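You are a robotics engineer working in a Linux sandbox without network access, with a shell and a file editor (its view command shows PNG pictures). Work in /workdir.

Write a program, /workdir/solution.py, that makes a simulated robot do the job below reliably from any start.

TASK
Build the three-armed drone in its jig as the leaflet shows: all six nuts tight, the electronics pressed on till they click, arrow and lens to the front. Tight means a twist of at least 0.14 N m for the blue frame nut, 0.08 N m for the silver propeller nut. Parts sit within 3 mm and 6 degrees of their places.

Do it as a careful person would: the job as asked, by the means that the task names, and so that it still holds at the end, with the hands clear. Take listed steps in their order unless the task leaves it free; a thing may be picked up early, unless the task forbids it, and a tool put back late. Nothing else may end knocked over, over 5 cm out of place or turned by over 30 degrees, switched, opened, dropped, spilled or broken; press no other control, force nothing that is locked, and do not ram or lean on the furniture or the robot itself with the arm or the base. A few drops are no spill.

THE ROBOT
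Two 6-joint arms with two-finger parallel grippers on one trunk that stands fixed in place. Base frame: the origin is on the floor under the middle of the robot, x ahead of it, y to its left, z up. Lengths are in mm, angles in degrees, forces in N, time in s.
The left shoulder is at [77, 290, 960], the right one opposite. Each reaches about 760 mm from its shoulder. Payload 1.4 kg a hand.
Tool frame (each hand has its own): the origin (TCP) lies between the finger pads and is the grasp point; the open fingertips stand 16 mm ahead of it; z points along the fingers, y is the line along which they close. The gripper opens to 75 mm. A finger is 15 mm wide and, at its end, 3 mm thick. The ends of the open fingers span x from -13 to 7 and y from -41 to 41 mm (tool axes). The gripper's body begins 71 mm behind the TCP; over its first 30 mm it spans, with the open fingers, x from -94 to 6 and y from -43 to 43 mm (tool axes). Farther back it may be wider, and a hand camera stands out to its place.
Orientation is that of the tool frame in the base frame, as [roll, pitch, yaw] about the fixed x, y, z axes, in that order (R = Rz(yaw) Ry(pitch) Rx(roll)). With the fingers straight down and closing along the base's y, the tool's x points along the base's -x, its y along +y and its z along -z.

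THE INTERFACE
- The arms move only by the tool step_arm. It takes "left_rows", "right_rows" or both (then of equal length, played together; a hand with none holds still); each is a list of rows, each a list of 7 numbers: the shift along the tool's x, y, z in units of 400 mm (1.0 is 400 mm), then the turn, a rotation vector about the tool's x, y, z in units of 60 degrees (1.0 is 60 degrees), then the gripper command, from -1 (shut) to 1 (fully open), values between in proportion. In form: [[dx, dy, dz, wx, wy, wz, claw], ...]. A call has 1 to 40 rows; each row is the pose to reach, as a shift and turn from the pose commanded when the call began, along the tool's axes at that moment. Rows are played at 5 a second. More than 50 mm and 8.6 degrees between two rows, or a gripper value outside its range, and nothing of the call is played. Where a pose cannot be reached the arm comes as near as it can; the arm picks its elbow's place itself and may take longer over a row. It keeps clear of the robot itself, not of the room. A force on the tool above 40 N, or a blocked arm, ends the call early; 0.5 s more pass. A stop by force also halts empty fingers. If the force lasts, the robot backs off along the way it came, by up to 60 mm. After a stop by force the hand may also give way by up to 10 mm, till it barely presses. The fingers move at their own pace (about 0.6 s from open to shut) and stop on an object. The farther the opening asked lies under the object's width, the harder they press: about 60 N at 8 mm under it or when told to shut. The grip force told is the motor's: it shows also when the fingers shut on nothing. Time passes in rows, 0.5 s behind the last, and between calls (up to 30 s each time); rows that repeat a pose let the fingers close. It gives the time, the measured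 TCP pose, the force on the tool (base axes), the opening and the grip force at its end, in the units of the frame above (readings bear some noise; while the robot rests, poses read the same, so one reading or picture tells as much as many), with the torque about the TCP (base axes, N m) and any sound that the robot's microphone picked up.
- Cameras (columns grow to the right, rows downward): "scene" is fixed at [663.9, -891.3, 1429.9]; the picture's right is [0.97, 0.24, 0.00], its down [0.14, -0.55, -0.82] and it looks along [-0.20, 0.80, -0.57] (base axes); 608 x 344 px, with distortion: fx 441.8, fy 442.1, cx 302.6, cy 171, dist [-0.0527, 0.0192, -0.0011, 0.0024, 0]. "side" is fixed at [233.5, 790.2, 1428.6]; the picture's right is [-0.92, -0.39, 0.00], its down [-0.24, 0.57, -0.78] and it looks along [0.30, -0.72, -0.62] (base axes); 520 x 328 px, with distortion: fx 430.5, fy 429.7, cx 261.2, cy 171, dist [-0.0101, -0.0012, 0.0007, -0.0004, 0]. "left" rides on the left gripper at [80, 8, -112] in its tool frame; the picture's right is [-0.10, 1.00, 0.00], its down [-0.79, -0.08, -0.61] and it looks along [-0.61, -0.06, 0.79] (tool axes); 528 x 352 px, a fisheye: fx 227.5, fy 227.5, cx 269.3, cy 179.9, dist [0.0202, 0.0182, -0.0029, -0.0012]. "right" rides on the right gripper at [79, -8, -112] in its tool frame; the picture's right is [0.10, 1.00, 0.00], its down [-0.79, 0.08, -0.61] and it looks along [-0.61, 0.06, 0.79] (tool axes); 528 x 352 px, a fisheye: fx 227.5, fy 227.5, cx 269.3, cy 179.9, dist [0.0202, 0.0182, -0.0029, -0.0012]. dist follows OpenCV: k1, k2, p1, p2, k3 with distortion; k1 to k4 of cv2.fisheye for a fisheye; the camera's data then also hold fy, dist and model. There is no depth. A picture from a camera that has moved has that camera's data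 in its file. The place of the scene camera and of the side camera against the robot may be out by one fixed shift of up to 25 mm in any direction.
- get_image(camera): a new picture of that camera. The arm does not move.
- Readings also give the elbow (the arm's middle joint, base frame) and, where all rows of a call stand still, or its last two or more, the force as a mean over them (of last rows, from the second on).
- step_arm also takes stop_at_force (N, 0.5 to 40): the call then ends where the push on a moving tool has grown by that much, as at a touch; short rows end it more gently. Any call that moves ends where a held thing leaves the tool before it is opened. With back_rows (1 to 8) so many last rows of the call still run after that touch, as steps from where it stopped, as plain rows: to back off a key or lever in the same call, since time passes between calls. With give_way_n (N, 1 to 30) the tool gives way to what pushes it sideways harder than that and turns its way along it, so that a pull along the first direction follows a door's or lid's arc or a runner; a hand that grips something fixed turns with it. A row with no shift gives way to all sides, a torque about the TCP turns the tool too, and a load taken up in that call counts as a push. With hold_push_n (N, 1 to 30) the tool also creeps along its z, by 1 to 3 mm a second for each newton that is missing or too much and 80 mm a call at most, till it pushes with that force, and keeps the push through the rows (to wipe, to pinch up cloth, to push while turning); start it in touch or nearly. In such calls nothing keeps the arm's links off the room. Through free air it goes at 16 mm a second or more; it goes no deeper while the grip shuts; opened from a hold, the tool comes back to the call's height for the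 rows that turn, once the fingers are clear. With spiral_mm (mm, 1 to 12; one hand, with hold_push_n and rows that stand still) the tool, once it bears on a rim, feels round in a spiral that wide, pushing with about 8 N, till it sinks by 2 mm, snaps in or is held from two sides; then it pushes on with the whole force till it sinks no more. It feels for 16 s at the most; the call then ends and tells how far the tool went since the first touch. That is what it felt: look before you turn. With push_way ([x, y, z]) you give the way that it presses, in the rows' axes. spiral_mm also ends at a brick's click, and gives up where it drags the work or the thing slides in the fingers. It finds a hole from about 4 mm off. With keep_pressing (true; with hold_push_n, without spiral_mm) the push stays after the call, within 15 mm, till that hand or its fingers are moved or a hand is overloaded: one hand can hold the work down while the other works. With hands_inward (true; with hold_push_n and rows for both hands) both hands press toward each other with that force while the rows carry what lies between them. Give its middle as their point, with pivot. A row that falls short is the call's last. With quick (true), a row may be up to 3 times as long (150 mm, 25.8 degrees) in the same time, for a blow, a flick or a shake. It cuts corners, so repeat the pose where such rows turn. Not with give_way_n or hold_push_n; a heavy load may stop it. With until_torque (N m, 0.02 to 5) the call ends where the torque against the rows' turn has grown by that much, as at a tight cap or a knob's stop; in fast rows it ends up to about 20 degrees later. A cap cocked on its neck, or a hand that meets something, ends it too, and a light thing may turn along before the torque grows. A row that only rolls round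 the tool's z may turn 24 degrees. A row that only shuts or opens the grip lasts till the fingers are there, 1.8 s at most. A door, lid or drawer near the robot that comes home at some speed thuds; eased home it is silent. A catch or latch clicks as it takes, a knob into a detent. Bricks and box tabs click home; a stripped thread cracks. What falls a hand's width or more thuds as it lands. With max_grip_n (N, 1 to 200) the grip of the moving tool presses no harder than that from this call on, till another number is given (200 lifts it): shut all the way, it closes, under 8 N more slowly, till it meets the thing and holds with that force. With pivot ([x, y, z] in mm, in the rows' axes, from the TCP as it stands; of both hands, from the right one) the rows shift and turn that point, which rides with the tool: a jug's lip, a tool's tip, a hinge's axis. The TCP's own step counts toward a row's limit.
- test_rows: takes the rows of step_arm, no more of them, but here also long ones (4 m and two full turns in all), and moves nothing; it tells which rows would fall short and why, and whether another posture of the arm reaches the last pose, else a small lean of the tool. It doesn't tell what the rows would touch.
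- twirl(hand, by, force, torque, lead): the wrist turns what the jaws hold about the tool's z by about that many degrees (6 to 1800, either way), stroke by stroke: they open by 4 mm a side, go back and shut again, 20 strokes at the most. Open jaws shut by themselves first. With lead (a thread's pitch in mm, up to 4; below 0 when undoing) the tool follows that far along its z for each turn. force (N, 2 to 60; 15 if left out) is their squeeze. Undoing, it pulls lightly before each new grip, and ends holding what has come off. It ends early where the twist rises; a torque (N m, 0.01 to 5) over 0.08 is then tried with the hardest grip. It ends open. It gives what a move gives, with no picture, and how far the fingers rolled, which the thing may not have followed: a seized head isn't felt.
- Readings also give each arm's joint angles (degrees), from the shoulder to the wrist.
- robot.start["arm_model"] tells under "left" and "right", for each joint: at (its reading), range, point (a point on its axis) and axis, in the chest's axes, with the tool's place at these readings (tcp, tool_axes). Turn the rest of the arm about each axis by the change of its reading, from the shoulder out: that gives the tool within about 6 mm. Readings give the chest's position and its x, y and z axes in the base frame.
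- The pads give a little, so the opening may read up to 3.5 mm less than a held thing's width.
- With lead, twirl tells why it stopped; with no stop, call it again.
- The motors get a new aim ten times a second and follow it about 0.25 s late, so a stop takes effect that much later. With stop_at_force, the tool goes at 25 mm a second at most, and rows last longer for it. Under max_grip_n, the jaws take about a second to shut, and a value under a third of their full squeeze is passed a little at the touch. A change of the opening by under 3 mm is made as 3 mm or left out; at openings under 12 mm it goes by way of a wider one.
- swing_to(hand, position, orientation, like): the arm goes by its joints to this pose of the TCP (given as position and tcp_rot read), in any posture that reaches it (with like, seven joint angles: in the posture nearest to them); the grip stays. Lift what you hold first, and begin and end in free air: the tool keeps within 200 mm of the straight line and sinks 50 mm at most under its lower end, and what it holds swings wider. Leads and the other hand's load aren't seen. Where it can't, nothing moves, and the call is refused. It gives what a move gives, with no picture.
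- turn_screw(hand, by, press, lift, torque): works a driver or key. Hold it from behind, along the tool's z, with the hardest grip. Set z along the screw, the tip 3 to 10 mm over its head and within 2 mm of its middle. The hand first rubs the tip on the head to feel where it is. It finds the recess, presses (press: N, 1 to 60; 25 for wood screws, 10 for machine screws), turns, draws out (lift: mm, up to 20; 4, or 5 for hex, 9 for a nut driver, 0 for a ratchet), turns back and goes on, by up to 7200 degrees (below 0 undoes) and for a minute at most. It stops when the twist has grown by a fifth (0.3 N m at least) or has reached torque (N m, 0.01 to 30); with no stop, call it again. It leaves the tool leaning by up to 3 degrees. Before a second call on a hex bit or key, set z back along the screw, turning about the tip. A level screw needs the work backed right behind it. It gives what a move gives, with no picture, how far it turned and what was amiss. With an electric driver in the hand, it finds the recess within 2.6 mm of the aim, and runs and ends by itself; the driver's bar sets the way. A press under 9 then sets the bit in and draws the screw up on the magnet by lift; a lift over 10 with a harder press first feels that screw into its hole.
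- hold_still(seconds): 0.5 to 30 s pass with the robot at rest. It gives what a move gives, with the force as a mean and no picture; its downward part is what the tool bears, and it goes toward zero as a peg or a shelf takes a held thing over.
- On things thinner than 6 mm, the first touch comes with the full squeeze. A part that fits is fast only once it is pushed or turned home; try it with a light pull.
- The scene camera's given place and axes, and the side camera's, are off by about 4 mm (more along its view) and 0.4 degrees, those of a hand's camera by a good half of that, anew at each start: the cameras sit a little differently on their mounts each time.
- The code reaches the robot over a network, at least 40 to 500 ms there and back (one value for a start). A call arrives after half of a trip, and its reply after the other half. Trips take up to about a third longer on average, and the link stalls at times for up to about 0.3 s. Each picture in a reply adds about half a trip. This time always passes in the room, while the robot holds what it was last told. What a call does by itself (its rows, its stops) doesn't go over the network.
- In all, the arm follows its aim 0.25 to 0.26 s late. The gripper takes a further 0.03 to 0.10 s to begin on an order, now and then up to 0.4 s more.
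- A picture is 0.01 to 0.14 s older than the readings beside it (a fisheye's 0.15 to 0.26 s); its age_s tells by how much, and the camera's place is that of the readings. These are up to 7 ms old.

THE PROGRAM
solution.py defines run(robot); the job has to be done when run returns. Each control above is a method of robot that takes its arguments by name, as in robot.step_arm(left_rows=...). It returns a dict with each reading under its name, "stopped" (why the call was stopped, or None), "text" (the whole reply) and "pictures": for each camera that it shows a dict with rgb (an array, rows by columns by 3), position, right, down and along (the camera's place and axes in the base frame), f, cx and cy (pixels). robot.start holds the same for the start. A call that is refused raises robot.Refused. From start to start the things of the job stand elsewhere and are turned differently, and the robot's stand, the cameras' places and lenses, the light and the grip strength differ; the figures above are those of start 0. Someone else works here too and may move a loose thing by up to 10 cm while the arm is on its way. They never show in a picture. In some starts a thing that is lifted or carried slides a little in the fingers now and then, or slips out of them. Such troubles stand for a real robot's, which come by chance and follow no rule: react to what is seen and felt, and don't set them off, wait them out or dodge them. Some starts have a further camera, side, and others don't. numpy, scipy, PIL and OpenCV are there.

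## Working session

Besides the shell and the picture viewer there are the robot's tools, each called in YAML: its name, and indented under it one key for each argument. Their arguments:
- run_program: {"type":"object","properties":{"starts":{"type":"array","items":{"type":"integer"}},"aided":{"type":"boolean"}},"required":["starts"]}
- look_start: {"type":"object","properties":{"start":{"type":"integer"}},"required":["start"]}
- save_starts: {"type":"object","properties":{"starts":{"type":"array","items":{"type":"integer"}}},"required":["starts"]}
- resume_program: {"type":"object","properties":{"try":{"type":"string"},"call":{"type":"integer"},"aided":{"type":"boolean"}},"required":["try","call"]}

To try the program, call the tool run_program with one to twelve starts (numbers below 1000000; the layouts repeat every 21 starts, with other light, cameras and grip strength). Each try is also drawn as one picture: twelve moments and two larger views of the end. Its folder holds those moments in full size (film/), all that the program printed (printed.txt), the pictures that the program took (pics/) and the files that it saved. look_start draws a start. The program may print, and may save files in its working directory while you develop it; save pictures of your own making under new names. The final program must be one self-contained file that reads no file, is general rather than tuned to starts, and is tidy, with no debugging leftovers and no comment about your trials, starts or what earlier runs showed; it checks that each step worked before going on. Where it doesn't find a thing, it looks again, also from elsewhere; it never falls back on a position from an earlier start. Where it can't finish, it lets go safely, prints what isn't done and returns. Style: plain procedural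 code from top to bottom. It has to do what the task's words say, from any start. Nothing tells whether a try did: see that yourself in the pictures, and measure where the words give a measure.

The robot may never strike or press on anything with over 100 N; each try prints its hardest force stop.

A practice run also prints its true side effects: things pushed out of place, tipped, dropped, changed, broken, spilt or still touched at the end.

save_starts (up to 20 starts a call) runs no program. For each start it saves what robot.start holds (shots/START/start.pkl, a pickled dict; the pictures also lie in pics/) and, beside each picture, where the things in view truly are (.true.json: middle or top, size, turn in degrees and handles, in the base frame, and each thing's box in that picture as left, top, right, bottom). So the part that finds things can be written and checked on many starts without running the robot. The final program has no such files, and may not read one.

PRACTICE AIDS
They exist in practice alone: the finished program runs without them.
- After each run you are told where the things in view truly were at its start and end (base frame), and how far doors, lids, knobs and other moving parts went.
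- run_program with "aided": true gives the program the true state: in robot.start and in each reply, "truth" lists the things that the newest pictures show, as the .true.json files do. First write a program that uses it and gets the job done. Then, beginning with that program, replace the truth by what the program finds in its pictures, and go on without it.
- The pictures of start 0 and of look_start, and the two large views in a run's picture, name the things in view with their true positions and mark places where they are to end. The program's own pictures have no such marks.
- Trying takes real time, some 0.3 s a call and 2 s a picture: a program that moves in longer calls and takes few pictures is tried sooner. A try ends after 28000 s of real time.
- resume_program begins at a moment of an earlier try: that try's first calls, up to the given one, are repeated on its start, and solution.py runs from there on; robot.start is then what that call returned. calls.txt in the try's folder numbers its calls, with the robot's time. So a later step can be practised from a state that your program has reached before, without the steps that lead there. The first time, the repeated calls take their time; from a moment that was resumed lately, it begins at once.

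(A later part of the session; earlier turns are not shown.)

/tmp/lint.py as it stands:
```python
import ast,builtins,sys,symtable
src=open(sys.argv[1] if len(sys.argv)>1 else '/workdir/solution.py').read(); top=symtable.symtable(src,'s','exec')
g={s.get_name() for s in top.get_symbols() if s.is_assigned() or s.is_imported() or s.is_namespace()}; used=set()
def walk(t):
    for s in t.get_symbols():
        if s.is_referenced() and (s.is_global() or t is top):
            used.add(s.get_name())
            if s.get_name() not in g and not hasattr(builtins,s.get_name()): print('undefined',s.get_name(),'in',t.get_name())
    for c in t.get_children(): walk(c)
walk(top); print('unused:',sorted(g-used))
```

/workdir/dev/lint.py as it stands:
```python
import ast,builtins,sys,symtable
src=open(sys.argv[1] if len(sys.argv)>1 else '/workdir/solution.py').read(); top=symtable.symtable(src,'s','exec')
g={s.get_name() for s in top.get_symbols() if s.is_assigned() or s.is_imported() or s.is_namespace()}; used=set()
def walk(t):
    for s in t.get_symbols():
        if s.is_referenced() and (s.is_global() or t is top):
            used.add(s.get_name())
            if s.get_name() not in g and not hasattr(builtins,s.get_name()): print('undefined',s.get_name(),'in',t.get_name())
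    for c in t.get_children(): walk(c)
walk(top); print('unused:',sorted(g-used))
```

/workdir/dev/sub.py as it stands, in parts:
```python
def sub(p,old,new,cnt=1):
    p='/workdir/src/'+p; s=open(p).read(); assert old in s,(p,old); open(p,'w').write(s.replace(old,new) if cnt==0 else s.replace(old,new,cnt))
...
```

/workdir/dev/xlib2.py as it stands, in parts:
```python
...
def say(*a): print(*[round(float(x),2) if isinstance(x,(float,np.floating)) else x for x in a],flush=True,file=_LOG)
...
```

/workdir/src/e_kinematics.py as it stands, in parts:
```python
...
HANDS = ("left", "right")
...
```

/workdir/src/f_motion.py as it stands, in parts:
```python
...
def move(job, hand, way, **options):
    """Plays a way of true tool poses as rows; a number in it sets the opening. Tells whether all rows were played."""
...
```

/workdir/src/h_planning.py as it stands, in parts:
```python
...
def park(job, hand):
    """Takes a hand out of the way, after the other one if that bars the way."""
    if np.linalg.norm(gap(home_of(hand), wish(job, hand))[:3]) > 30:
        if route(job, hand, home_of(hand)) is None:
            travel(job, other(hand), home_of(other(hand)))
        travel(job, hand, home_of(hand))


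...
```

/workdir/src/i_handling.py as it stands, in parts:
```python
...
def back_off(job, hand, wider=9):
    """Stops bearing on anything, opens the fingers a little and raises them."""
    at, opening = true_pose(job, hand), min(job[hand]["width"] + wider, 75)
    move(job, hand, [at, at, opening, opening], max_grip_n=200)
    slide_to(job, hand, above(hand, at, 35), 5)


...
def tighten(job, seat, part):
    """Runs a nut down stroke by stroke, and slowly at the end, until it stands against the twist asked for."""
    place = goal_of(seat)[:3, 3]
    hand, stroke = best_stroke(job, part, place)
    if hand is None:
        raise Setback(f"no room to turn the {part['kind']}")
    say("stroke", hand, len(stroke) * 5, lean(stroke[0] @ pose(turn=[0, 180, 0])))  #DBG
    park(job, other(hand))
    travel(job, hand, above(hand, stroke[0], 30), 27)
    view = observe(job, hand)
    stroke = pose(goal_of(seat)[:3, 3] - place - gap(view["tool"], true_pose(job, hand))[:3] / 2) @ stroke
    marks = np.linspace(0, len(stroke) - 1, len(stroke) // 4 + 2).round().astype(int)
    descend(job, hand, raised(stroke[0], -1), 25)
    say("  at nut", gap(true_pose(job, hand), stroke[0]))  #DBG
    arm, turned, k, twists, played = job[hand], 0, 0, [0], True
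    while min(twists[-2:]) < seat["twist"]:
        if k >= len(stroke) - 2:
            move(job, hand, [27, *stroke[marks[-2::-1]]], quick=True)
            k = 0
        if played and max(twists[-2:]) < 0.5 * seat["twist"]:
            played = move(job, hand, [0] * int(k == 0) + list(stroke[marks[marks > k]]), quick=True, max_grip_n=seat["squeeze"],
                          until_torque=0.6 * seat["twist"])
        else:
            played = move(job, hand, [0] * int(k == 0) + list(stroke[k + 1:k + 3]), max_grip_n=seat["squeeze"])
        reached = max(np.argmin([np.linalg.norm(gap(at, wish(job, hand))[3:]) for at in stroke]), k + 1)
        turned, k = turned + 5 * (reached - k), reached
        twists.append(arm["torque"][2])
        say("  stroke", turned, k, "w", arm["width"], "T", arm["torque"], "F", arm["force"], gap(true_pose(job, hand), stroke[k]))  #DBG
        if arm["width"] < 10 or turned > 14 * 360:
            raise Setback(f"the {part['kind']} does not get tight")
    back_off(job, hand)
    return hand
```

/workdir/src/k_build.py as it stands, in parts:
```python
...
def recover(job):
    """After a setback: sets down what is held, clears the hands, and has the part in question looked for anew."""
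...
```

```bash
cd /workdir; cat src/c_models.py src/g_finding.py; cat dev/xlib2.py; cat mk.sh
```

```text
# ---------------------------------------------------------------- the kit (drone axes: x to the tail, z up)

MAT, WOOD, CARBON, STEEL, SILVER = (128, 128, 128), (205, 178, 125), (58, 58, 60), (160, 160, 160), (160, 152, 138)
BLUE, NAVY, RED, YELLOW, WHITE = (35, 95, 180), (45, 42, 110), (195, 40, 35), (215, 180, 30), (215, 215, 215)
GREEN, PURPLE, BRASS, BLACK, ORANGE = (35, 125, 60), (120, 70, 180), (160, 110, 35), (25, 25, 27), (230, 105, 35)
MAT_TOP, MAT_MIDDLE, MAT_HALF = 742.0, np.array([21.5, 7]), np.array([197.5, 367])
SYMMETRY = {"frame nut": 24, "battery": 2, "receiver": 2, "antenna": 24, "GPS": 24, "propeller": 2, "propeller nut": 24}
KIT = {"arm": 3, "plate": 1, "propeller": 3, "battery": 1, "controller": 1, "camera": 1, "frame nut": 3, "receiver": 1,
       "antenna": 1, "GPS": 1, "propeller nut": 3}
LONG = ("arm", "plate", "propeller")
STUDS = [(0, 44), (0, -44), (64, 0)]
PINS = [(0, 20), (0, -20), (40, 0)]
POCKETS = {"camera": (-76, 6, 8, 9.5), "battery": (-42, 0, 14, 27), "controller": (2, 0, 17, 17),
           "receiver": (38, 15, 7, 9)}


def chamfered(x0, x1, y, c):
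    return np.array([[x0 + c, -y], [x1 - c, -y], [x1, c - y], [x1, y - c], [x1 - c, y], [x0 + c, y], [x0, y - c], [x0, c - y]])


def peg(radius, z0, z1, colour, x=0.0, y=0.0, trust=0.5):
    return [rod(radius, z0, z1 - 2, colour, x, y, trust=trust), rod(radius, z1 - 2, z1, colour, x, y, radius / 2, trust=0)]


def bore(radius, z, x=0.0, y=0.0, trust=1.0):
    return rod(radius, z - 1, z + 0.05, (14, 14, 20), x, y, trust=trust)


def jig_shape():
    solids = [solid(rect(-64.2, 64.2, -36.3, 36.3), -0.5, 5, WOOD), solid(rect(-18.3, 18.3, -135.2, 135.2), -0.5, 5, WOOD),
              solid(rect(60, 155.2, -18.3, 18.3), -0.5, 5, WOOD)]
    solids += [solid(rect(x - 10, x + 10, y - 10, y + 10), 5, 30, WOOD) for x, y in ((0, 118), (0, -118), (138.2, 0))]
    solids += [solid(rect(x - 8.2, x + 8.2, y - 8.2, y + 8.2), 5, 27.5, (135, 135, 130), trust=0.3)
               for x in (-50, 50) for y in (-22, 22)]
    return shape(solids)


def table_shape():
    """The table top as it shows round the mat."""
    (x0, y0), (x1, y1) = MAT_MIDDLE - MAT_HALF, MAT_MIDDLE + MAT_HALF
    return shape([solid(side, -4, -3, (106, 84, 62), trust=0) for side in (
        rect(x0 - 90, x0, y0, y1), rect(x1, x1 + 90, y0, y1), rect(x0 - 90, x1 + 90, y0 - 90, y0), rect(x0 - 90, x1 + 90, y1, y1 + 90))])


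def lower_plate_shape():
    solids = [solid(chamfered(-61.8, 75.6, 29.8, 2.5), 27.5, 30, CARBON), solid(rect(-11.8, 11.8, -55.7, 55.7), 27.5, 30, CARBON)]
    for stud, pin in zip(STUDS, PINS):
        solids += peg(2.5, 30, 55.5, STEEL, *stud) + [rod(2, 30, 38.4, STEEL, *pin, trust=0.4)]
    return shape(solids)


def plate_shape():
    solids = [solid(rect(-89.9, 75.9, -29.9, 29.9), 0, 2.5, CARBON), solid(rect(-11.9, 11.9, -55.9, 55.9), 0, 2.5, CARBON),
              *peg(2, 2.5, 36, BLACK, 38, -19, 1), rod(4.2, 2.5, 6, BRASS, -78, -21), rod(2.5, 6, 14.5, BRASS, -78, -21)]
    solids += [bore(2.5, 2.5, x, y, 0.3) for x, y in STUDS]
    for x, y, a, b in POCKETS.values():
        a, b = a + 0.5, b + 0.5
        solids += [solid(side, 2.5, 7, (84, 84, 88), trust=0.3) for side in (
            rect(x - a - 1.8, x - a, y - b - 1.8, y + b + 1.8), rect(x + a, x + a + 1.8, y - b - 1.8, y + b + 1.8),
            rect(x - a, x + a, y - b - 1.8, y - b), rect(x - a, x + a, y + b, y + b + 1.8))]
    return shape(solids)


def propeller_shape():
    half = np.array([[5, 4.7], [15, 7.3], [27, 7.6], [40, 6.1], [47, 4.1], [50.5, 1]])
    blade = np.r_[half * [1, -1], half[::-1]]
    return shape([rod(7, 0, 8, ORANGE), bore(2, 8)] + [
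        solid(blade, -0.4, 0.4, ORANGE, at=pose(turn=[0, 0, a]) @ pose([0, 0, 3.5], [17, 0, 0])) for a in (0, 180)])


SHAPES = {
    "jig": jig_shape(), "table": table_shape(), "lower plate": lower_plate_shape(), "plate": plate_shape(), "propeller": propeller_shape(),
    "arm": shape([solid(rect(-32, 74, -7, 7), 0, 8.8, NAVY), rod(13.3, 0, 8.8, NAVY, 82), rod(10.5, 8.8, 21.5, BLACK, 82, trust=0.3),
                  rod(11.6, 21.5, 24.4, RED, 82), *peg(2.6, 24.4, 44.5, STEEL, 82), solid(rect(29.8, 54, -5.9, 5.9), 8.8, 12.8, RED),
                  solid(rect(40.3, 44.1, -7.1, 7.1), 0, 13.4, YELLOW), bore(2.1, 8.8), bore(2.1, 8.8, -24)]),
    "frame nut": shape([rod(8.6, 0.7, 11.8, BLUE), rod(7, 0, 0.7, BLUE, trust=0), bore(2.3, 11.8)]),
    "propeller nut": shape([rod(8.1, 0, 11, (132, 127, 116)), rod(8.1, 11, 16, SILVER, top=5.5),
                            rod(5.5, 16, 19, SILVER, top=1.5)], faint=True),
    "controller": shape([solid(chamfered(-17, 17, 17, 1.5), 0, 14, WHITE), solid(rect(-0.5, 11.3, -3.6, 3.6), 13, 14.1, RED),
                         solid(np.array([[-12.7, 0], [-0.5, -10.4], [-0.5, 10.4]]), 13, 14.1, RED)]),
    "battery": shape([solid(chamfered(-13.8, 13.8, 26.6, 1), 0, 17.5, YELLOW)]),
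    "camera": shape([solid(rect(-8, 8, -9.3, 9.3), 0, 20.8, RED), rod(5.5, 8, 17.3, (35, 35, 35), at=pose([0, 0, 13.8], [0, -90, 0]))]),
    "receiver": shape([solid(rect(-6.8, 6.8, -8.8, 8.8), 0, 14, GREEN)]),
    "antenna": shape([rod(5.7, 0, 8, BRASS), rod(1.8, 8, 36.5, BLACK), rod(7.3, 36.5, 48, PURPLE), rod(7.3, 48, 51, PURPLE, top=4, trust=0.3)]),
    "GPS": shape([rod(5.3, 0, 10, BLACK), rod(12.7, 10, 16, (35, 35, 35)), rod(12.7, 16, 19.5, (40, 40, 40), top=9.7)]),
}


# Turns after which a part that has been tipped over comes to rest. Each such rest counts as a kind of its own.
TIPS = {"arm": [(96, -5, 0), (-96, -5, 0)], "frame nut": [(0, 90, 0)], "propeller nut": [(0, 90, 0)], "antenna": [(0, 87.5, 0)],
        "GPS": [(0, 54, 0), (0, 90, 0), (0, 180, 0)], "battery": [(0, 90, 0), (90, 0, 0)], "receiver": [(90, 0, 0)],
        "controller": [(0, 180, 0), (0, 90, 0), (0, -90, 0), (90, 0, 0), (-90, 0, 0)],
        "camera": [(0, -42, 0), (0, 90, 0), (90, 0, 0), (-90, 0, 0), (0, 180, 0)]}


def resting(form, turn):
    """The pose in which a shape lies on the ground, over the origin, after a turn."""
    points = carry(pose(turn=turn), np.r_[form["a"], form["b"]])
    return pose([*-(points.min(0) + points.max(0))[:2] / 2, -points[:, 2].min()], turn)


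def tipped_shape(form, turn):
    """A tipped shape, with the pose that rights it, or lays it on its side if it is upside down."""
    rest, better = resting(form, turn), resting(form, np.multiply(turn, 0.5 * (180 in turn)))
    return dict(merged([(form, rest)]), faint=form["faint"], rest=rest, righted=better @ inverse(rest))


SHAPES.update({f"{kind}, tipped by {turn}": tipped_shape(SHAPES[kind], turn) for kind in TIPS for turn in TIPS[kind]})


def upright(kind):
    return kind.split(",")[0]


def finger_shape(opening):
    """The two fingers as the cameras show them, and the gripper's body, in the tool's axes."""
    solids = [solid(rect(-94, 14, -62, 62), -130, -62, (62, 62, 62), trust=0)]
    for side in (1, -1):
        tip, waist, root = (rect(x, 6.8, *sorted((side * (opening / 2 + a), side * (opening / 2 + b))))
                            for x, a, b in ((-4.3, 0, 2.1), (-25.3, 0, 6.9), (-66, 3.1, 29)))
        solids += [solid(waist, -12.8, 13.9, (62, 62, 62), tip), solid(root, -62, -12.8, (62, 62, 62), waist, trust=0.3)]
    return shape(solids)

# ---------------------------------------------------------------- finding things by their colours

# Ranges of hue, saturation and value.
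COLOURS = {"wood": (32, 47, 0.17, 0.5, 115, 999), "blue": (208, 229, 0.38, 1, 75, 999), "navy": (231, 255, 0.3, 1, 35, 999),
           "purple": (256, 290, 0.3, 1, 60, 999), "red": (-12, 12, 0.42, 1, 60, 999), "orange": (13, 29, 0.6, 1, 130, 999),
           "yellow": (43, 58, 0.52, 1, 85, 999), "green": (100, 165, 0.3, 1, 40, 999), "white": (-20, 340, 0, 0.15, 178, 999),
           "dark": (-20, 340, 0, 0.4, 0, 90), "metal": (-20, 340, 0, 0.27, 75, 205)}
CELL = 2.0


def has_colour(rgb, name):
    hue, saturation, value = np.moveaxis(cv2.cvtColor(np.float32(rgb), cv2.COLOR_RGB2HSV), -1, 0)
    a, b, c, d, e, f = COLOURS[name]
    return ((hue - a) % 360 <= b - a) & (c <= saturation) & (saturation <= d) & (e <= value) & (value <= f)


def colour_mask(view, name):
    """The pixels of a colour; metal is told from the mat by being a little warmer than its surroundings."""
    if name not in view:
        rgb = cv2.GaussianBlur(view["rgb"], (0, 0), 1.0 if name == "metal" else 0.6)
        view[name] = has_colour(rgb, name)
        if name == "metal":
            warmth = tint_image(view, True)[..., 2]
            view[name] &= warmth > np.clip(cv2.medianBlur(np.uint8(warmth + 50), 45), 35, 60) - 34.0
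            view[name] &= cv2.dilate(warmth, np.ones((3, 3))) < 75
    return np.float32(view[name])


def level_grid(half):
    return np.pad(np.moveaxis(np.mgrid[-half[0]:half[0] + 0.1:CELL, -half[1]:half[1] + 0.1:CELL], 0, -1), ((0, 0), (0, 0), (0, 1)))


def top_view(form, rest):
    """A resting shape as seen from above: for its main colours their name, height and cells, and all of its cells."""
    floor = level_grid([CELL * (np.linalg.norm(carry(rest, form["a"])[:, :2], axis=1).max() // CELL + 5)] * 2)
    far, body, part = (m.reshape(floor.shape[:2]) for m in cast([(form, rest)], 1e5 * UP, unit(floor.reshape(-1, 3) - 1e5 * UP))[:3])
    layers = [(name, has_colour(form["colour"][part], name) & (body >= 0)) for name in COLOURS]
    layers = [(name, own) for name, own in layers if own.sum() > (0.9 if name == "metal" else 0.1) * (body >= 0).sum()]
    return [(name, np.median(1e5 - far[own]), np.float32(own)) for name, own in layers], np.float32(body >= 0)


def colour_map(views, name, area, half):
    """How much the views show a colour at each cell of a level area around a pose."""
    cells, total, weights = carry(area, level_grid(half)), 0, 1e-4
    for view in views:
        to = view["at"][:3, 3] - cells[::3, ::3]
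        sharp = (to[..., 2] / np.linalg.norm(to, axis=-1) ** 3 * view["f"][0] ** 2) ** 1.5
        both = cv2.warpAffine(np.float32(np.dstack([project(view, cells[::3, ::3]), sharp])), 3 * np.eye(2, 3), cells.shape[1::-1],
                              borderMode=cv2.BORDER_REPLICATE)
        weight = both[..., 2] * cv2.remap(view["free"], both[..., :2], None, cv2.INTER_LINEAR)
        total, weights = total + weight * sample(colour_mask(view, name), both[..., :2]), weights + weight
    return np.float32(total / weights)


def mask_out(view, known):
    """Takes the pixels that known things cover out of the view's free ones."""
    if "free" not in view:
        pixels = pixel_grid(view, 2)
        view.update(rays=unproject(view, pixels), free=np.float32(in_picture(view, pixel_grid(view, 1), 1)))
    high, wide = view["free"].shape
    clear = np.float32(cast(known, view["at"][:3, 3], view["rays"])[1] < 0).reshape((high + 1) // 2, -1)
    view["free"] *= cv2.resize(cv2.erode(clear, np.ones((3, 3))), (wide, high), interpolation=cv2.INTER_NEAREST)


def search(views, form, rest, area, half, yaws, count):
    """The poses in an area at which a shape's colours match the views best, with their scores."""
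    layers, whole = top_view(form, rest)
    maps = [colour_map(views, name, raised(area, height), half) for name, height, own in layers]
    ring = cv2.dilate(whole, np.ones((9, 9))) - cv2.dilate(whole, np.ones((3, 3)))
    best = turn = -np.ones_like(maps[0])
    for yaw in yaws:
        spin = cv2.getRotationMatrix2D((len(whole) // 2,) * 2, float(yaw), 1)
        patterns = [cv2.warpAffine(own / own.sum() - 0.8 * ring / ring.sum() - 0.3 * (whole - own) / whole.sum(), spin, own.shape)
                    for name, height, own in layers]
        scores = [cv2.filter2D(seen, -1, pattern, borderType=cv2.BORDER_CONSTANT) for seen, pattern in zip(maps, patterns)]
        score = (np.mean(scores, 0) + np.min(scores, 0)) / 2
        best, turn = np.maximum(score, best), np.where(score > best, yaw, turn)
    peaks = np.argwhere((best == cv2.dilate(best, np.ones((9, 9)))) & (best > 0.1) & (reach_to(carry(area, level_grid(half))) < 775))
    peaks = sorted(map(tuple, peaks), key=lambda cell: -best[cell])[:count]
    return [(best[cell], area @ pose([*(np.array(cell) * CELL - half), 0], [0, 0, turn[cell]]) @ rest) for cell in peaks]


def fit_part(job, part, at, views, slack, span=0):
    """The share of a standing part's edges that the views show near a pose, and the pose at which they do."""
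    form = SHAPES[part["kind"]]
    others = bodies(job, part, near=at[:3, 3]) + carried(job, views[-1]) + [(SHAPES["table"], job["jig"])]
    start = slide(views[-1], form, at, span, others) if span else at
    return fit(views, form, start, slack, others, (5, 3, 2, 1.5) if span else (3, 2, 1.5), carry(at, form["middle"].mean(0)), at)[::-1]


def refit(job, part, views, slack, span=0):
    """Corrects a standing part's pose from views. Tells what share of its edges is where it should be."""
    share, at = fit_part(job, part, part["at"], views, slack, span)
    if share > 0.3:
        part["at"] = at
    return share


def best_views(views, form, at):
    """The three views that show a shape best, the best one last."""
    points = carry(at, form["middle"])

    def worth(view):
        to = view["at"][:3, 3] - points
        return np.mean(sample(view["free"], project(view, points)) * to[:, 2] / np.linalg.norm(to, axis=1) ** 3)
    ranked = sorted(views, key=worth)[-3:]
    return [view for view in ranked if worth(view) >= 0.3 * worth(ranked[-1])]


def in_view(job, part, view):
    """Whether other things leave most of a part's edges to be seen."""
    seen, whole = (len(outline(view, SHAPES[part["kind"]], part["at"], others)["edge"]) for others in (bodies(job, part), ()))
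    return seen > 0.5 * whole


def missing(job, kind):
    return KIT[kind] - sum(upright(part["kind"]) == kind for part in job["parts"])


def middle_of(kind, at):
    return carry(at, (SHAPES[kind]["a"].min(0) + SHAPES[kind]["a"].max(0)) / 2)


def confirm(job, kind, at, views):
    """The part near a pose, or turned on the spot, that fits the best views best, with the share of its edges found."""
    views, best = best_views(views, SHAPES[kind], at), dict(share=0)
    slack = {"plate": [4, 4, 6, 4, 4, 8], "propeller": [4, 4, 1.5, 2, 2, 8]}.get(kind, [4, 4, 0.7, 1, 1, 8])
    for yaw in range(0, 360 // SYMMETRY.get(kind, 1), 180 if upright(kind) in LONG else 30):
        for height in (0, 6) if kind == "plate" else (0,):
            trials = [dict(kind=kind, state="loose", at=about(middle_of(kind, at), height * UP, yaw * UP) @ at) for view in views]
            share = np.mean([refit(job, part, [view], slack, 7) for part, view in zip(trials, views)])
            best = dict(trials[-1], share=share) if share > best["share"] else best
    return best


def candidates(job, kind, views, area, half):
    """The parts of a kind that the views seem to show, each with the score of its colours."""
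    yaws = range(0, 360 // SYMMETRY.get(kind, 1), 8 if upright(kind) in LONG else 15)
    found = search(views, SHAPES[kind], np.eye(4), area, half, yaws, missing(job, upright(kind)) + (7 if kind == "propeller nut" else 2))
    found = [(score, confirm(job, kind, at, views)) for score, at in found if score > max(0.5 * found[0][0], 0.3 * (kind not in KIT))]
    return [(score, part) for score, part in found if part["share"] > 0.3]


def doubtful(part):
    return part["kind"] not in KIT or part["share"] < 0.7 - 0.1 * SHAPES[part["kind"]]["faint"]


def find_parts(job, views, area, half):
    """Looks in the views for the parts whose place is not known; for tipped ones where upright ones fit badly."""
    for view in views:
        view.pop("free", None)
        mask_out(view, view["near"] + bodies(job) + carried(job, view))
    for kind in KIT:
        found = candidates(job, kind, views, area, half) if missing(job, kind) else []
        if sum(part["share"] > 0.78 for score, part in found) < missing(job, kind):
            tipped = [entry for name in SHAPES if name.startswith(kind + ",") for entry in candidates(job, name, views, area, half)]
            found += [(score - 0.25, part) for score, part in tipped] + [
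                (score, confirm(job, kind, part["at"], views)) for score, part in sorted(tipped, key=lambda entry: -entry[0])[:KIT[kind]]]
        for score, part in sorted(found, key=lambda entry: -entry[0] - 3 * entry[1]["share"]):
            if part["share"] > 0.3: say("     no", part["kind"], score, part["share"], part["at"][:3, 3], heading(part["at"]), lean(part["at"]))  #DBG
            alike = [middle_of(p["kind"], p["at"]) for p in job["parts"] if upright(p["kind"]) == kind]
            if missing(job, kind) and part["share"] > max(0.3, 0.725 + 0.175 * SHAPES[kind]["faint"] - score / 2) \
                    and all(np.linalg.norm(middle - middle_of(part["kind"], part["at"])) > 14 for middle in alike):
                say("  found", part["kind"], score, part["share"], part["at"][:3, 3], heading(part["at"]), lean(part["at"]))  #DBG
                job["parts"].append(part)
                for view in views:
                    mask_out(view, [(SHAPES[part["kind"]], part["at"])])

import pickle, time, json
np.set_printoptions(suppress=True,precision=2,linewidth=200)
_LOG=open('log.txt','w')
def say(*a): print(*[round(float(x),2) if isinstance(x,(float,np.floating)) else x for x in a],flush=True,file=_LOG)
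NAMES={'motor arm':('arm',0,(31.65,0,22)),'orange propeller':('propeller',0,(0,0,4)),'upper frame plate':('plate',90,(-7,0,18)),'blue frame nut':('frame nut',0,(0,0,6)),'silver propeller nut':('propeller nut',0,(0,0,9.4)),'flight controller':('controller',90,(0,0,7)),'flight battery':('battery',90,(0,0,9)),'nose camera':('camera',90,(-4.7,0,10.3))}
def truth_parts(truth):
    out=[]
    for t in truth:
        if t['name'] not in NAMES: continue
        k,dy,c=NAMES[t['name']]; out.append(dict(kind=k,state='loose',at=pose(t['centre'],[0,0,t['yaw']+dy])@pose(-np.array(c))))
    return out
def dump(job,name):
    n=job['robot'].n
    pickle.dump({k:v for k,v in job.items() if k not in('robot','views')},open('%s_%d.pkl'%(name,n),'wb')); say('DUMP',name,n,'t',job['robot'].last.get('t'))
def restore(robot,path):
    job=pickle.load(open(path,'rb')); job['robot']=robot; robot.n=int(path[:-4].split('_')[-1]); return job
def of(job,kind,state='loose'): return [p for p in job['parts'] if p['kind']==kind and p['state']==state]
def state(job,h,tag): say(tag,'lag',gap(job[h]['read'],job[h]['aim']),'F',job[h]['force'],'T',job[h]['torque'],'w',job[h]['width'])
class Timed:
    def __init__(s,r): s.r=r; s.t={}; s.start=s.last=r.start; s.Refused=r.Refused; s.t0=time.time(); s.truth=r.start.get('truth'); s.n=0; s.pics=0
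    def __getattr__(s,n):
        def f(**k):
            t=time.time(); s.n+=1; r=getattr(s.r,n)(**k); e=s.t.setdefault(n,[0,0]); e[0]+=1; e[1]+=time.time()-t
            if 't' in r: s.last=r
            s.truth=r.get('truth') or s.truth
            if n=='get_image': s.pics+=1
            else:
                l=[x for x in r['text'].split('\n') if x and not x.startswith(('left_','right_','left joints allow','right joints allow','chest','t:','truth'))]
                if l: say('HEARD',s.n,r.get('t'),l)
            return r
        return f
    def report(s): say('TIME',time.time()-s.t0,'cpu',time.process_time(),'sim',s.last.get('t'),{k:(a,round(b)) for k,(a,b) in s.t.items()})
def truth(job,near,name=''):
    T=[t for t in getattr(job['robot'],'truth',None) or [] if name in t['name']]
    if T: t=min(T,key=lambda t:np.linalg.norm(np.array(t['centre'])-near)); say('   TRUTH',t['name'],carry(inverse(job['jig']),t['centre']),t.get('size'),wrap(t.get('yaw',0)-heading(job['jig'])),{k:v for k,v in t.items() if k not in('box','name','centre','size','yaw')})
def resume(robot,path,n):
    """job from a dump, brought to the state after call n"""
    robot=Timed(robot); job=restore(robot,path); robot.n=n; take_readings(job,robot.start); return robot,job
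def tr(job,near,name=''):
    job['robot'].get_image(camera='left' if near[1]>0 else 'right'); truth(job,near,name)
def go_on(job,last=19,tries=2):
    for seat in job['seats'][len(job['built'])-1:last]:
        seat['base']=job['built'][seat['on']]; dump(job,'seat%d'%(len(job['built'])-1))
        for attempt in range(tries):
            try:
                fill(job,seat); break
            except Setback as reason:
                say('SETBACK',reason,job['robot'].n); recover(job)
        job['built'].append(seat['part'] or dict(kind='none'))
    dump(job,'end')
    for hand in HANDS: park(job,hand)
    job['robot'].report()
def take_up(robot,path,n=None):
    robot=Timed(robot); job=restore(robot,'/workdir/runs/'+path); job.setdefault('clicks',sum(bool(s['clicks'] and s['part']) for s in job['seats'])); take_readings(job,dict(robot.start,text=''))
    k=len(job['built'])-1; LEARNT.update({h:job['model'][OWN[h]] for h in HANDS})
    for old,new in zip(job['seats'][k:],leaflet(job['parts'][0])[k:]): old.update({a:b for a,b in new.items() if a not in('part','yaw') and (a!='base' or a not in old)})
    return job
#!/bin/bash
cd /workdir; cat src/*.py dev/xlib2.py "$@" > solution.py
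```

```bash
cd /workdir; cp -r src bak/src_039; cat > /tmp/e1.py <<'EOF'
exec(open('/workdir/dev/sub.py').read())
sub('src/i_handling.py','''    arm, turned, k, twists, played = job[hand], 0, 0, [0], True
    while min(twists[-2:]) < seat["twist"]:
        if k >= len(stroke) - 2:
            move(job, hand, [27, *stroke[marks[-2::-1]]], quick=True)
            k = 0
        if played and max(twists[-2:]) < 0.5 * seat["twist"]:
''','''    arm, turned, k, twists, played, firm = job[hand], 0, 0, [0], True, 0
    while firm < 2:
        if k >= len(stroke) - 2 or twists[-1] >= seat["twist"]:
            move(job, hand, [27, *stroke[marks[marks < k][::-1]]], quick=True)
            k = 0
        if played and max(twists[-2:]) < 0.5 * seat["twist"]:
            firm = 0
''')
sub('src/i_handling.py','''        twists.append(arm["torque"][2])
''','''        twists.append(arm["torque"][2])
        firm += twists[-1] >= seat["twist"]
''')
sub('src/i_handling.py','''until it stands against the twist asked for."""''','''until it stands against the twist asked for in two grips."""''')
sub('src/k_build.py','''    recover(job)
    for hand in HANDS:
        park(job, hand)
    print(''','''    for _ in range(3):
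        try:
            recover(job)
            for hand in HANDS:
                park(job, hand)
            break
        except Setback as reason:
            print(f"Setback: {reason}.")
    print(''')
EOF
python /tmp/e1.py && ./mk.sh && python dev/lint.py; cat dev/sub.py; cat dev/sm.py; cat src/e_kinematics.py
```

```text
def sub(p,old,new,cnt=1):
    p='/workdir/src/'+p; s=open(p).read(); assert old in s,(p,old); open(p,'w').write(s.replace(old,new) if cnt==0 else s.replace(old,new,cnt))
def cut(p,a,b,new):
    p='/workdir/src/'+p; s=open(p).read(); i=s.index(a); j=s.index(b,i) if b else len(s); open(p,'w').write(s[:i]+new+s[j:])
# short summary of runs: sm.py 029 [starts]
import sys,glob,re
for d in sorted(glob.glob(f'/workdir/runs/{sys.argv[1]}_start*'),key=lambda d:int(d.split('start')[1])):
    if len(sys.argv)>2 and d.split('start')[1] not in sys.argv[2:]: continue
    out=[]; n=0
    try: L=open(d+'/log.txt').read().split('\n')
    except Exception: continue
    for l in L:
        w=l.split()
        if l.startswith('DUMP seat'): out.append('\n %s@%s t%d:'%(w[1][4:],w[2],float(w[4])))
        elif l.startswith('PLAN'): m=re.match(r'PLAN (.*) (left|right) (\S+) (True|False)',l); out.append(' %s %s%s%s'%(m[1].replace('propeller','prop'),m[2][0].upper(),round(float(m[3])),'' if m[4]=='True' else '(stage)')+('' if float(m[3])>-8 else '{%s}'%re.search(r'\((.*)\)',l)[1].replace(' ','')))
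        elif l.startswith('  misfit'): out.append('.')
        elif l.startswith('  press'): out.append('p')
        elif l.startswith('    slid'): out.append('~')
        elif l.startswith('stroke'): out.append(' stroke %s%s'%(w[1][0].upper(),w[2]))
        elif l.startswith('TIGHT'): out.append(' '+' '.join(w[1:]))
        elif l.startswith('COMB'): out.append(' COMB')
        elif l.startswith('HARD'): out.append(' hard')
        elif l.startswith('TOP PRESS'): out.append(' TOP')
        elif l.startswith('CHECK'): m=re.search(r'([\d.]+) \[',l); out.append(' ck%s'%m[1])
        elif l.startswith('SETBACK'): out.append(' [!'+l[8:].replace('the ','')+']')
        elif l.startswith('OUTLIER'): out.append('o')
        elif l.startswith('HEARD'):
            for k in ('snap','pop','blocked','thud','crack','left the tool'):
                if k in l: out.append(' <%s %s>'%(k,w[1]))
        elif l.startswith('TIME'): out.append('\n '+' '.join(w[:6]))
    print('==',d.split('/')[-1],''.join(out))

# ---------------------------------------------------------------- the arms' geometry

HANDS = ("left", "right")
SHOULDER = {"left": np.array([60.0, 300, 960]), "right": np.array([60.0, -300, 960])}
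UPPER, FORE, BEND, WRIST, HAND, STEP = 264.0, 252.24, 13.76, 74.0, 166.6, 44.0
LEARNT = {hand: np.zeros(12) for hand in HANDS}  # the arms' errors, as far as they are known


def tool_at(place, yaw=0.0, pitch=0.0):
    """The tool pose with level closing line whose fingers point down, and by pitch toward the heading yaw."""
    return pose(place, [0, 0, yaw]) @ pose(turn=[0, 180 - pitch, 0])


def joints_for(hand, at):
    """Joint angles for tool poses (... x 4 x 4), and how many mm of stretch the arm has left."""
    x, z = at[..., :3, 0], at[..., :3, 2]
    w = at[..., :3, 3] - STEP * x - HAND * z - SHOULDER[hand]
    swing = np.arctan2(w[..., 1], w[..., 0])
    out = np.stack([np.cos(swing), np.sin(swing), 0 * swing], -1)
    across = np.cross(UP, out)
    dip = np.arctan2(np.sum(z * out, -1), z[..., 2]) % (2 * np.pi)
    r, h = np.hypot(w[..., 0], w[..., 1]) - 20 - WRIST * np.sin(dip), w[..., 2] - WRIST * np.cos(dip)
    elbow = np.arccos(np.clip((r * r + h * h - UPPER ** 2 - FORE ** 2) / (2 * UPPER * FORE), -1, 1))
    lift = np.arctan2(r, h) - np.arctan2(FORE * np.sin(elbow), UPPER + FORE * np.cos(elbow))
    x0 = np.cos(dip)[..., None] * out - np.sin(dip)[..., None] * UP
    roll = np.arctan2(np.sum(x * np.cross(z, x0), -1), np.sum(x * x0, -1))
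    q = np.stack([swing, lift, elbow, dip - lift - elbow, np.arcsin(np.clip(np.sum(z * across, -1), -1, 1)), roll], -1)
    return np.degrees(q) + [0, 0, BEND, -BEND, 90, 0], UPPER + FORE - np.hypot(r, h)


def tool_for(hand, q):
    swing, lift, elbow, wrist, sway, roll = np.radians(q)
    out, across = np.array([np.cos(swing), np.sin(swing), 0]), np.array([-np.sin(swing), np.cos(swing), 0])
    upper, fore, last = (np.sin(a) * out + np.cos(a) * UP for a in (lift, lift + elbow - np.radians(BEND), lift + elbow + wrist))
    z, x0 = np.sin(sway) * last - np.cos(sway) * across, np.cross(across, last)
    x = np.cos(roll) * x0 + np.sin(roll) * np.cross(z, x0)
    at = np.eye(4)
    at[:3, :3] = np.c_[x, np.cross(z, x), z]
    at[:3, 3] = SHOULDER[hand] + 20 * out + UPPER * upper + FORE * fore + WRIST * last + HAND * z + STEP * x
    return at


def ease(hand, at):
    """How much room (about mm or degrees) tool poses leave to the arm's limits, truly and as read; below 0 there is none."""
    q, stretch = joints_for(hand, np.array([at, pose(-LEARNT[hand][9:]) @ at]))
    q[1] -= LEARNT[hand][:6]
    return np.min([stretch, 88 - abs(q[..., 3]), 85 - abs(q[..., 4] - 90), 118 - abs(q[..., 5]), 165 - q[..., 2],
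                   100 - abs(q[..., 0]), q[..., 1] + 40], (0, 1))


def toward_shoulder(hand, at):
    return unit((SHOULDER[hand] - at[:3, 3]) * [1, 1, 0])


def reach_to(points):
    """The level distance of points from the nearer shoulder."""
    return np.min([np.linalg.norm(points[..., :2] - SHOULDER[hand][:2], axis=-1) for hand in HANDS], 0)


def bearing(hand, point):
    return np.degrees(np.arctan2(point[1] - SHOULDER[hand][1], point[0] - SHOULDER[hand][0]))


def other(hand):
    return HANDS[hand == "left"]
Traceback (most recent call last):
  File "/tmp/e1.py", line 2, in <module>
    sub('src/i_handling.py','''    arm, turned, k, twists, played = job[hand], 0, 0, [0], True
    ~~~^^^^^^^^^^^^^^^^^^^^^^^^^^^^^^^^^^^^^^^^^^^^^^^^^^^^^^^^^^^^^^^^^^^^^^^^^^^^^^^^^^^^^^^
  File "<string>", line 2, in sub
FileNotFoundError: [Errno 2] No such file or directory: '/workdir/src/src/i_handling.py'
```

```bash
cd /workdir; sed -i "s#sub('src/#sub('#" /tmp/e1.py; cat >> /tmp/e1.py <<'EOF'
sub('i_handling.py','''    back_off(job, hand)
    return hand''','''    say("TIGHT", turned, "free %.2f" % np.median(twists[1:-4] or [0]), np.array(twists[-5:]))  #DBG
    back_off(job, hand)
    return hand''')
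EOF
python /tmp/e1.py && ./mk.sh && python dev/lint.py
```

```text
unused: ['go_on', 'json', 'of', 'resume', 'run', 'take_up', 'tipped_shape', 'tr', 'truth_parts']
```

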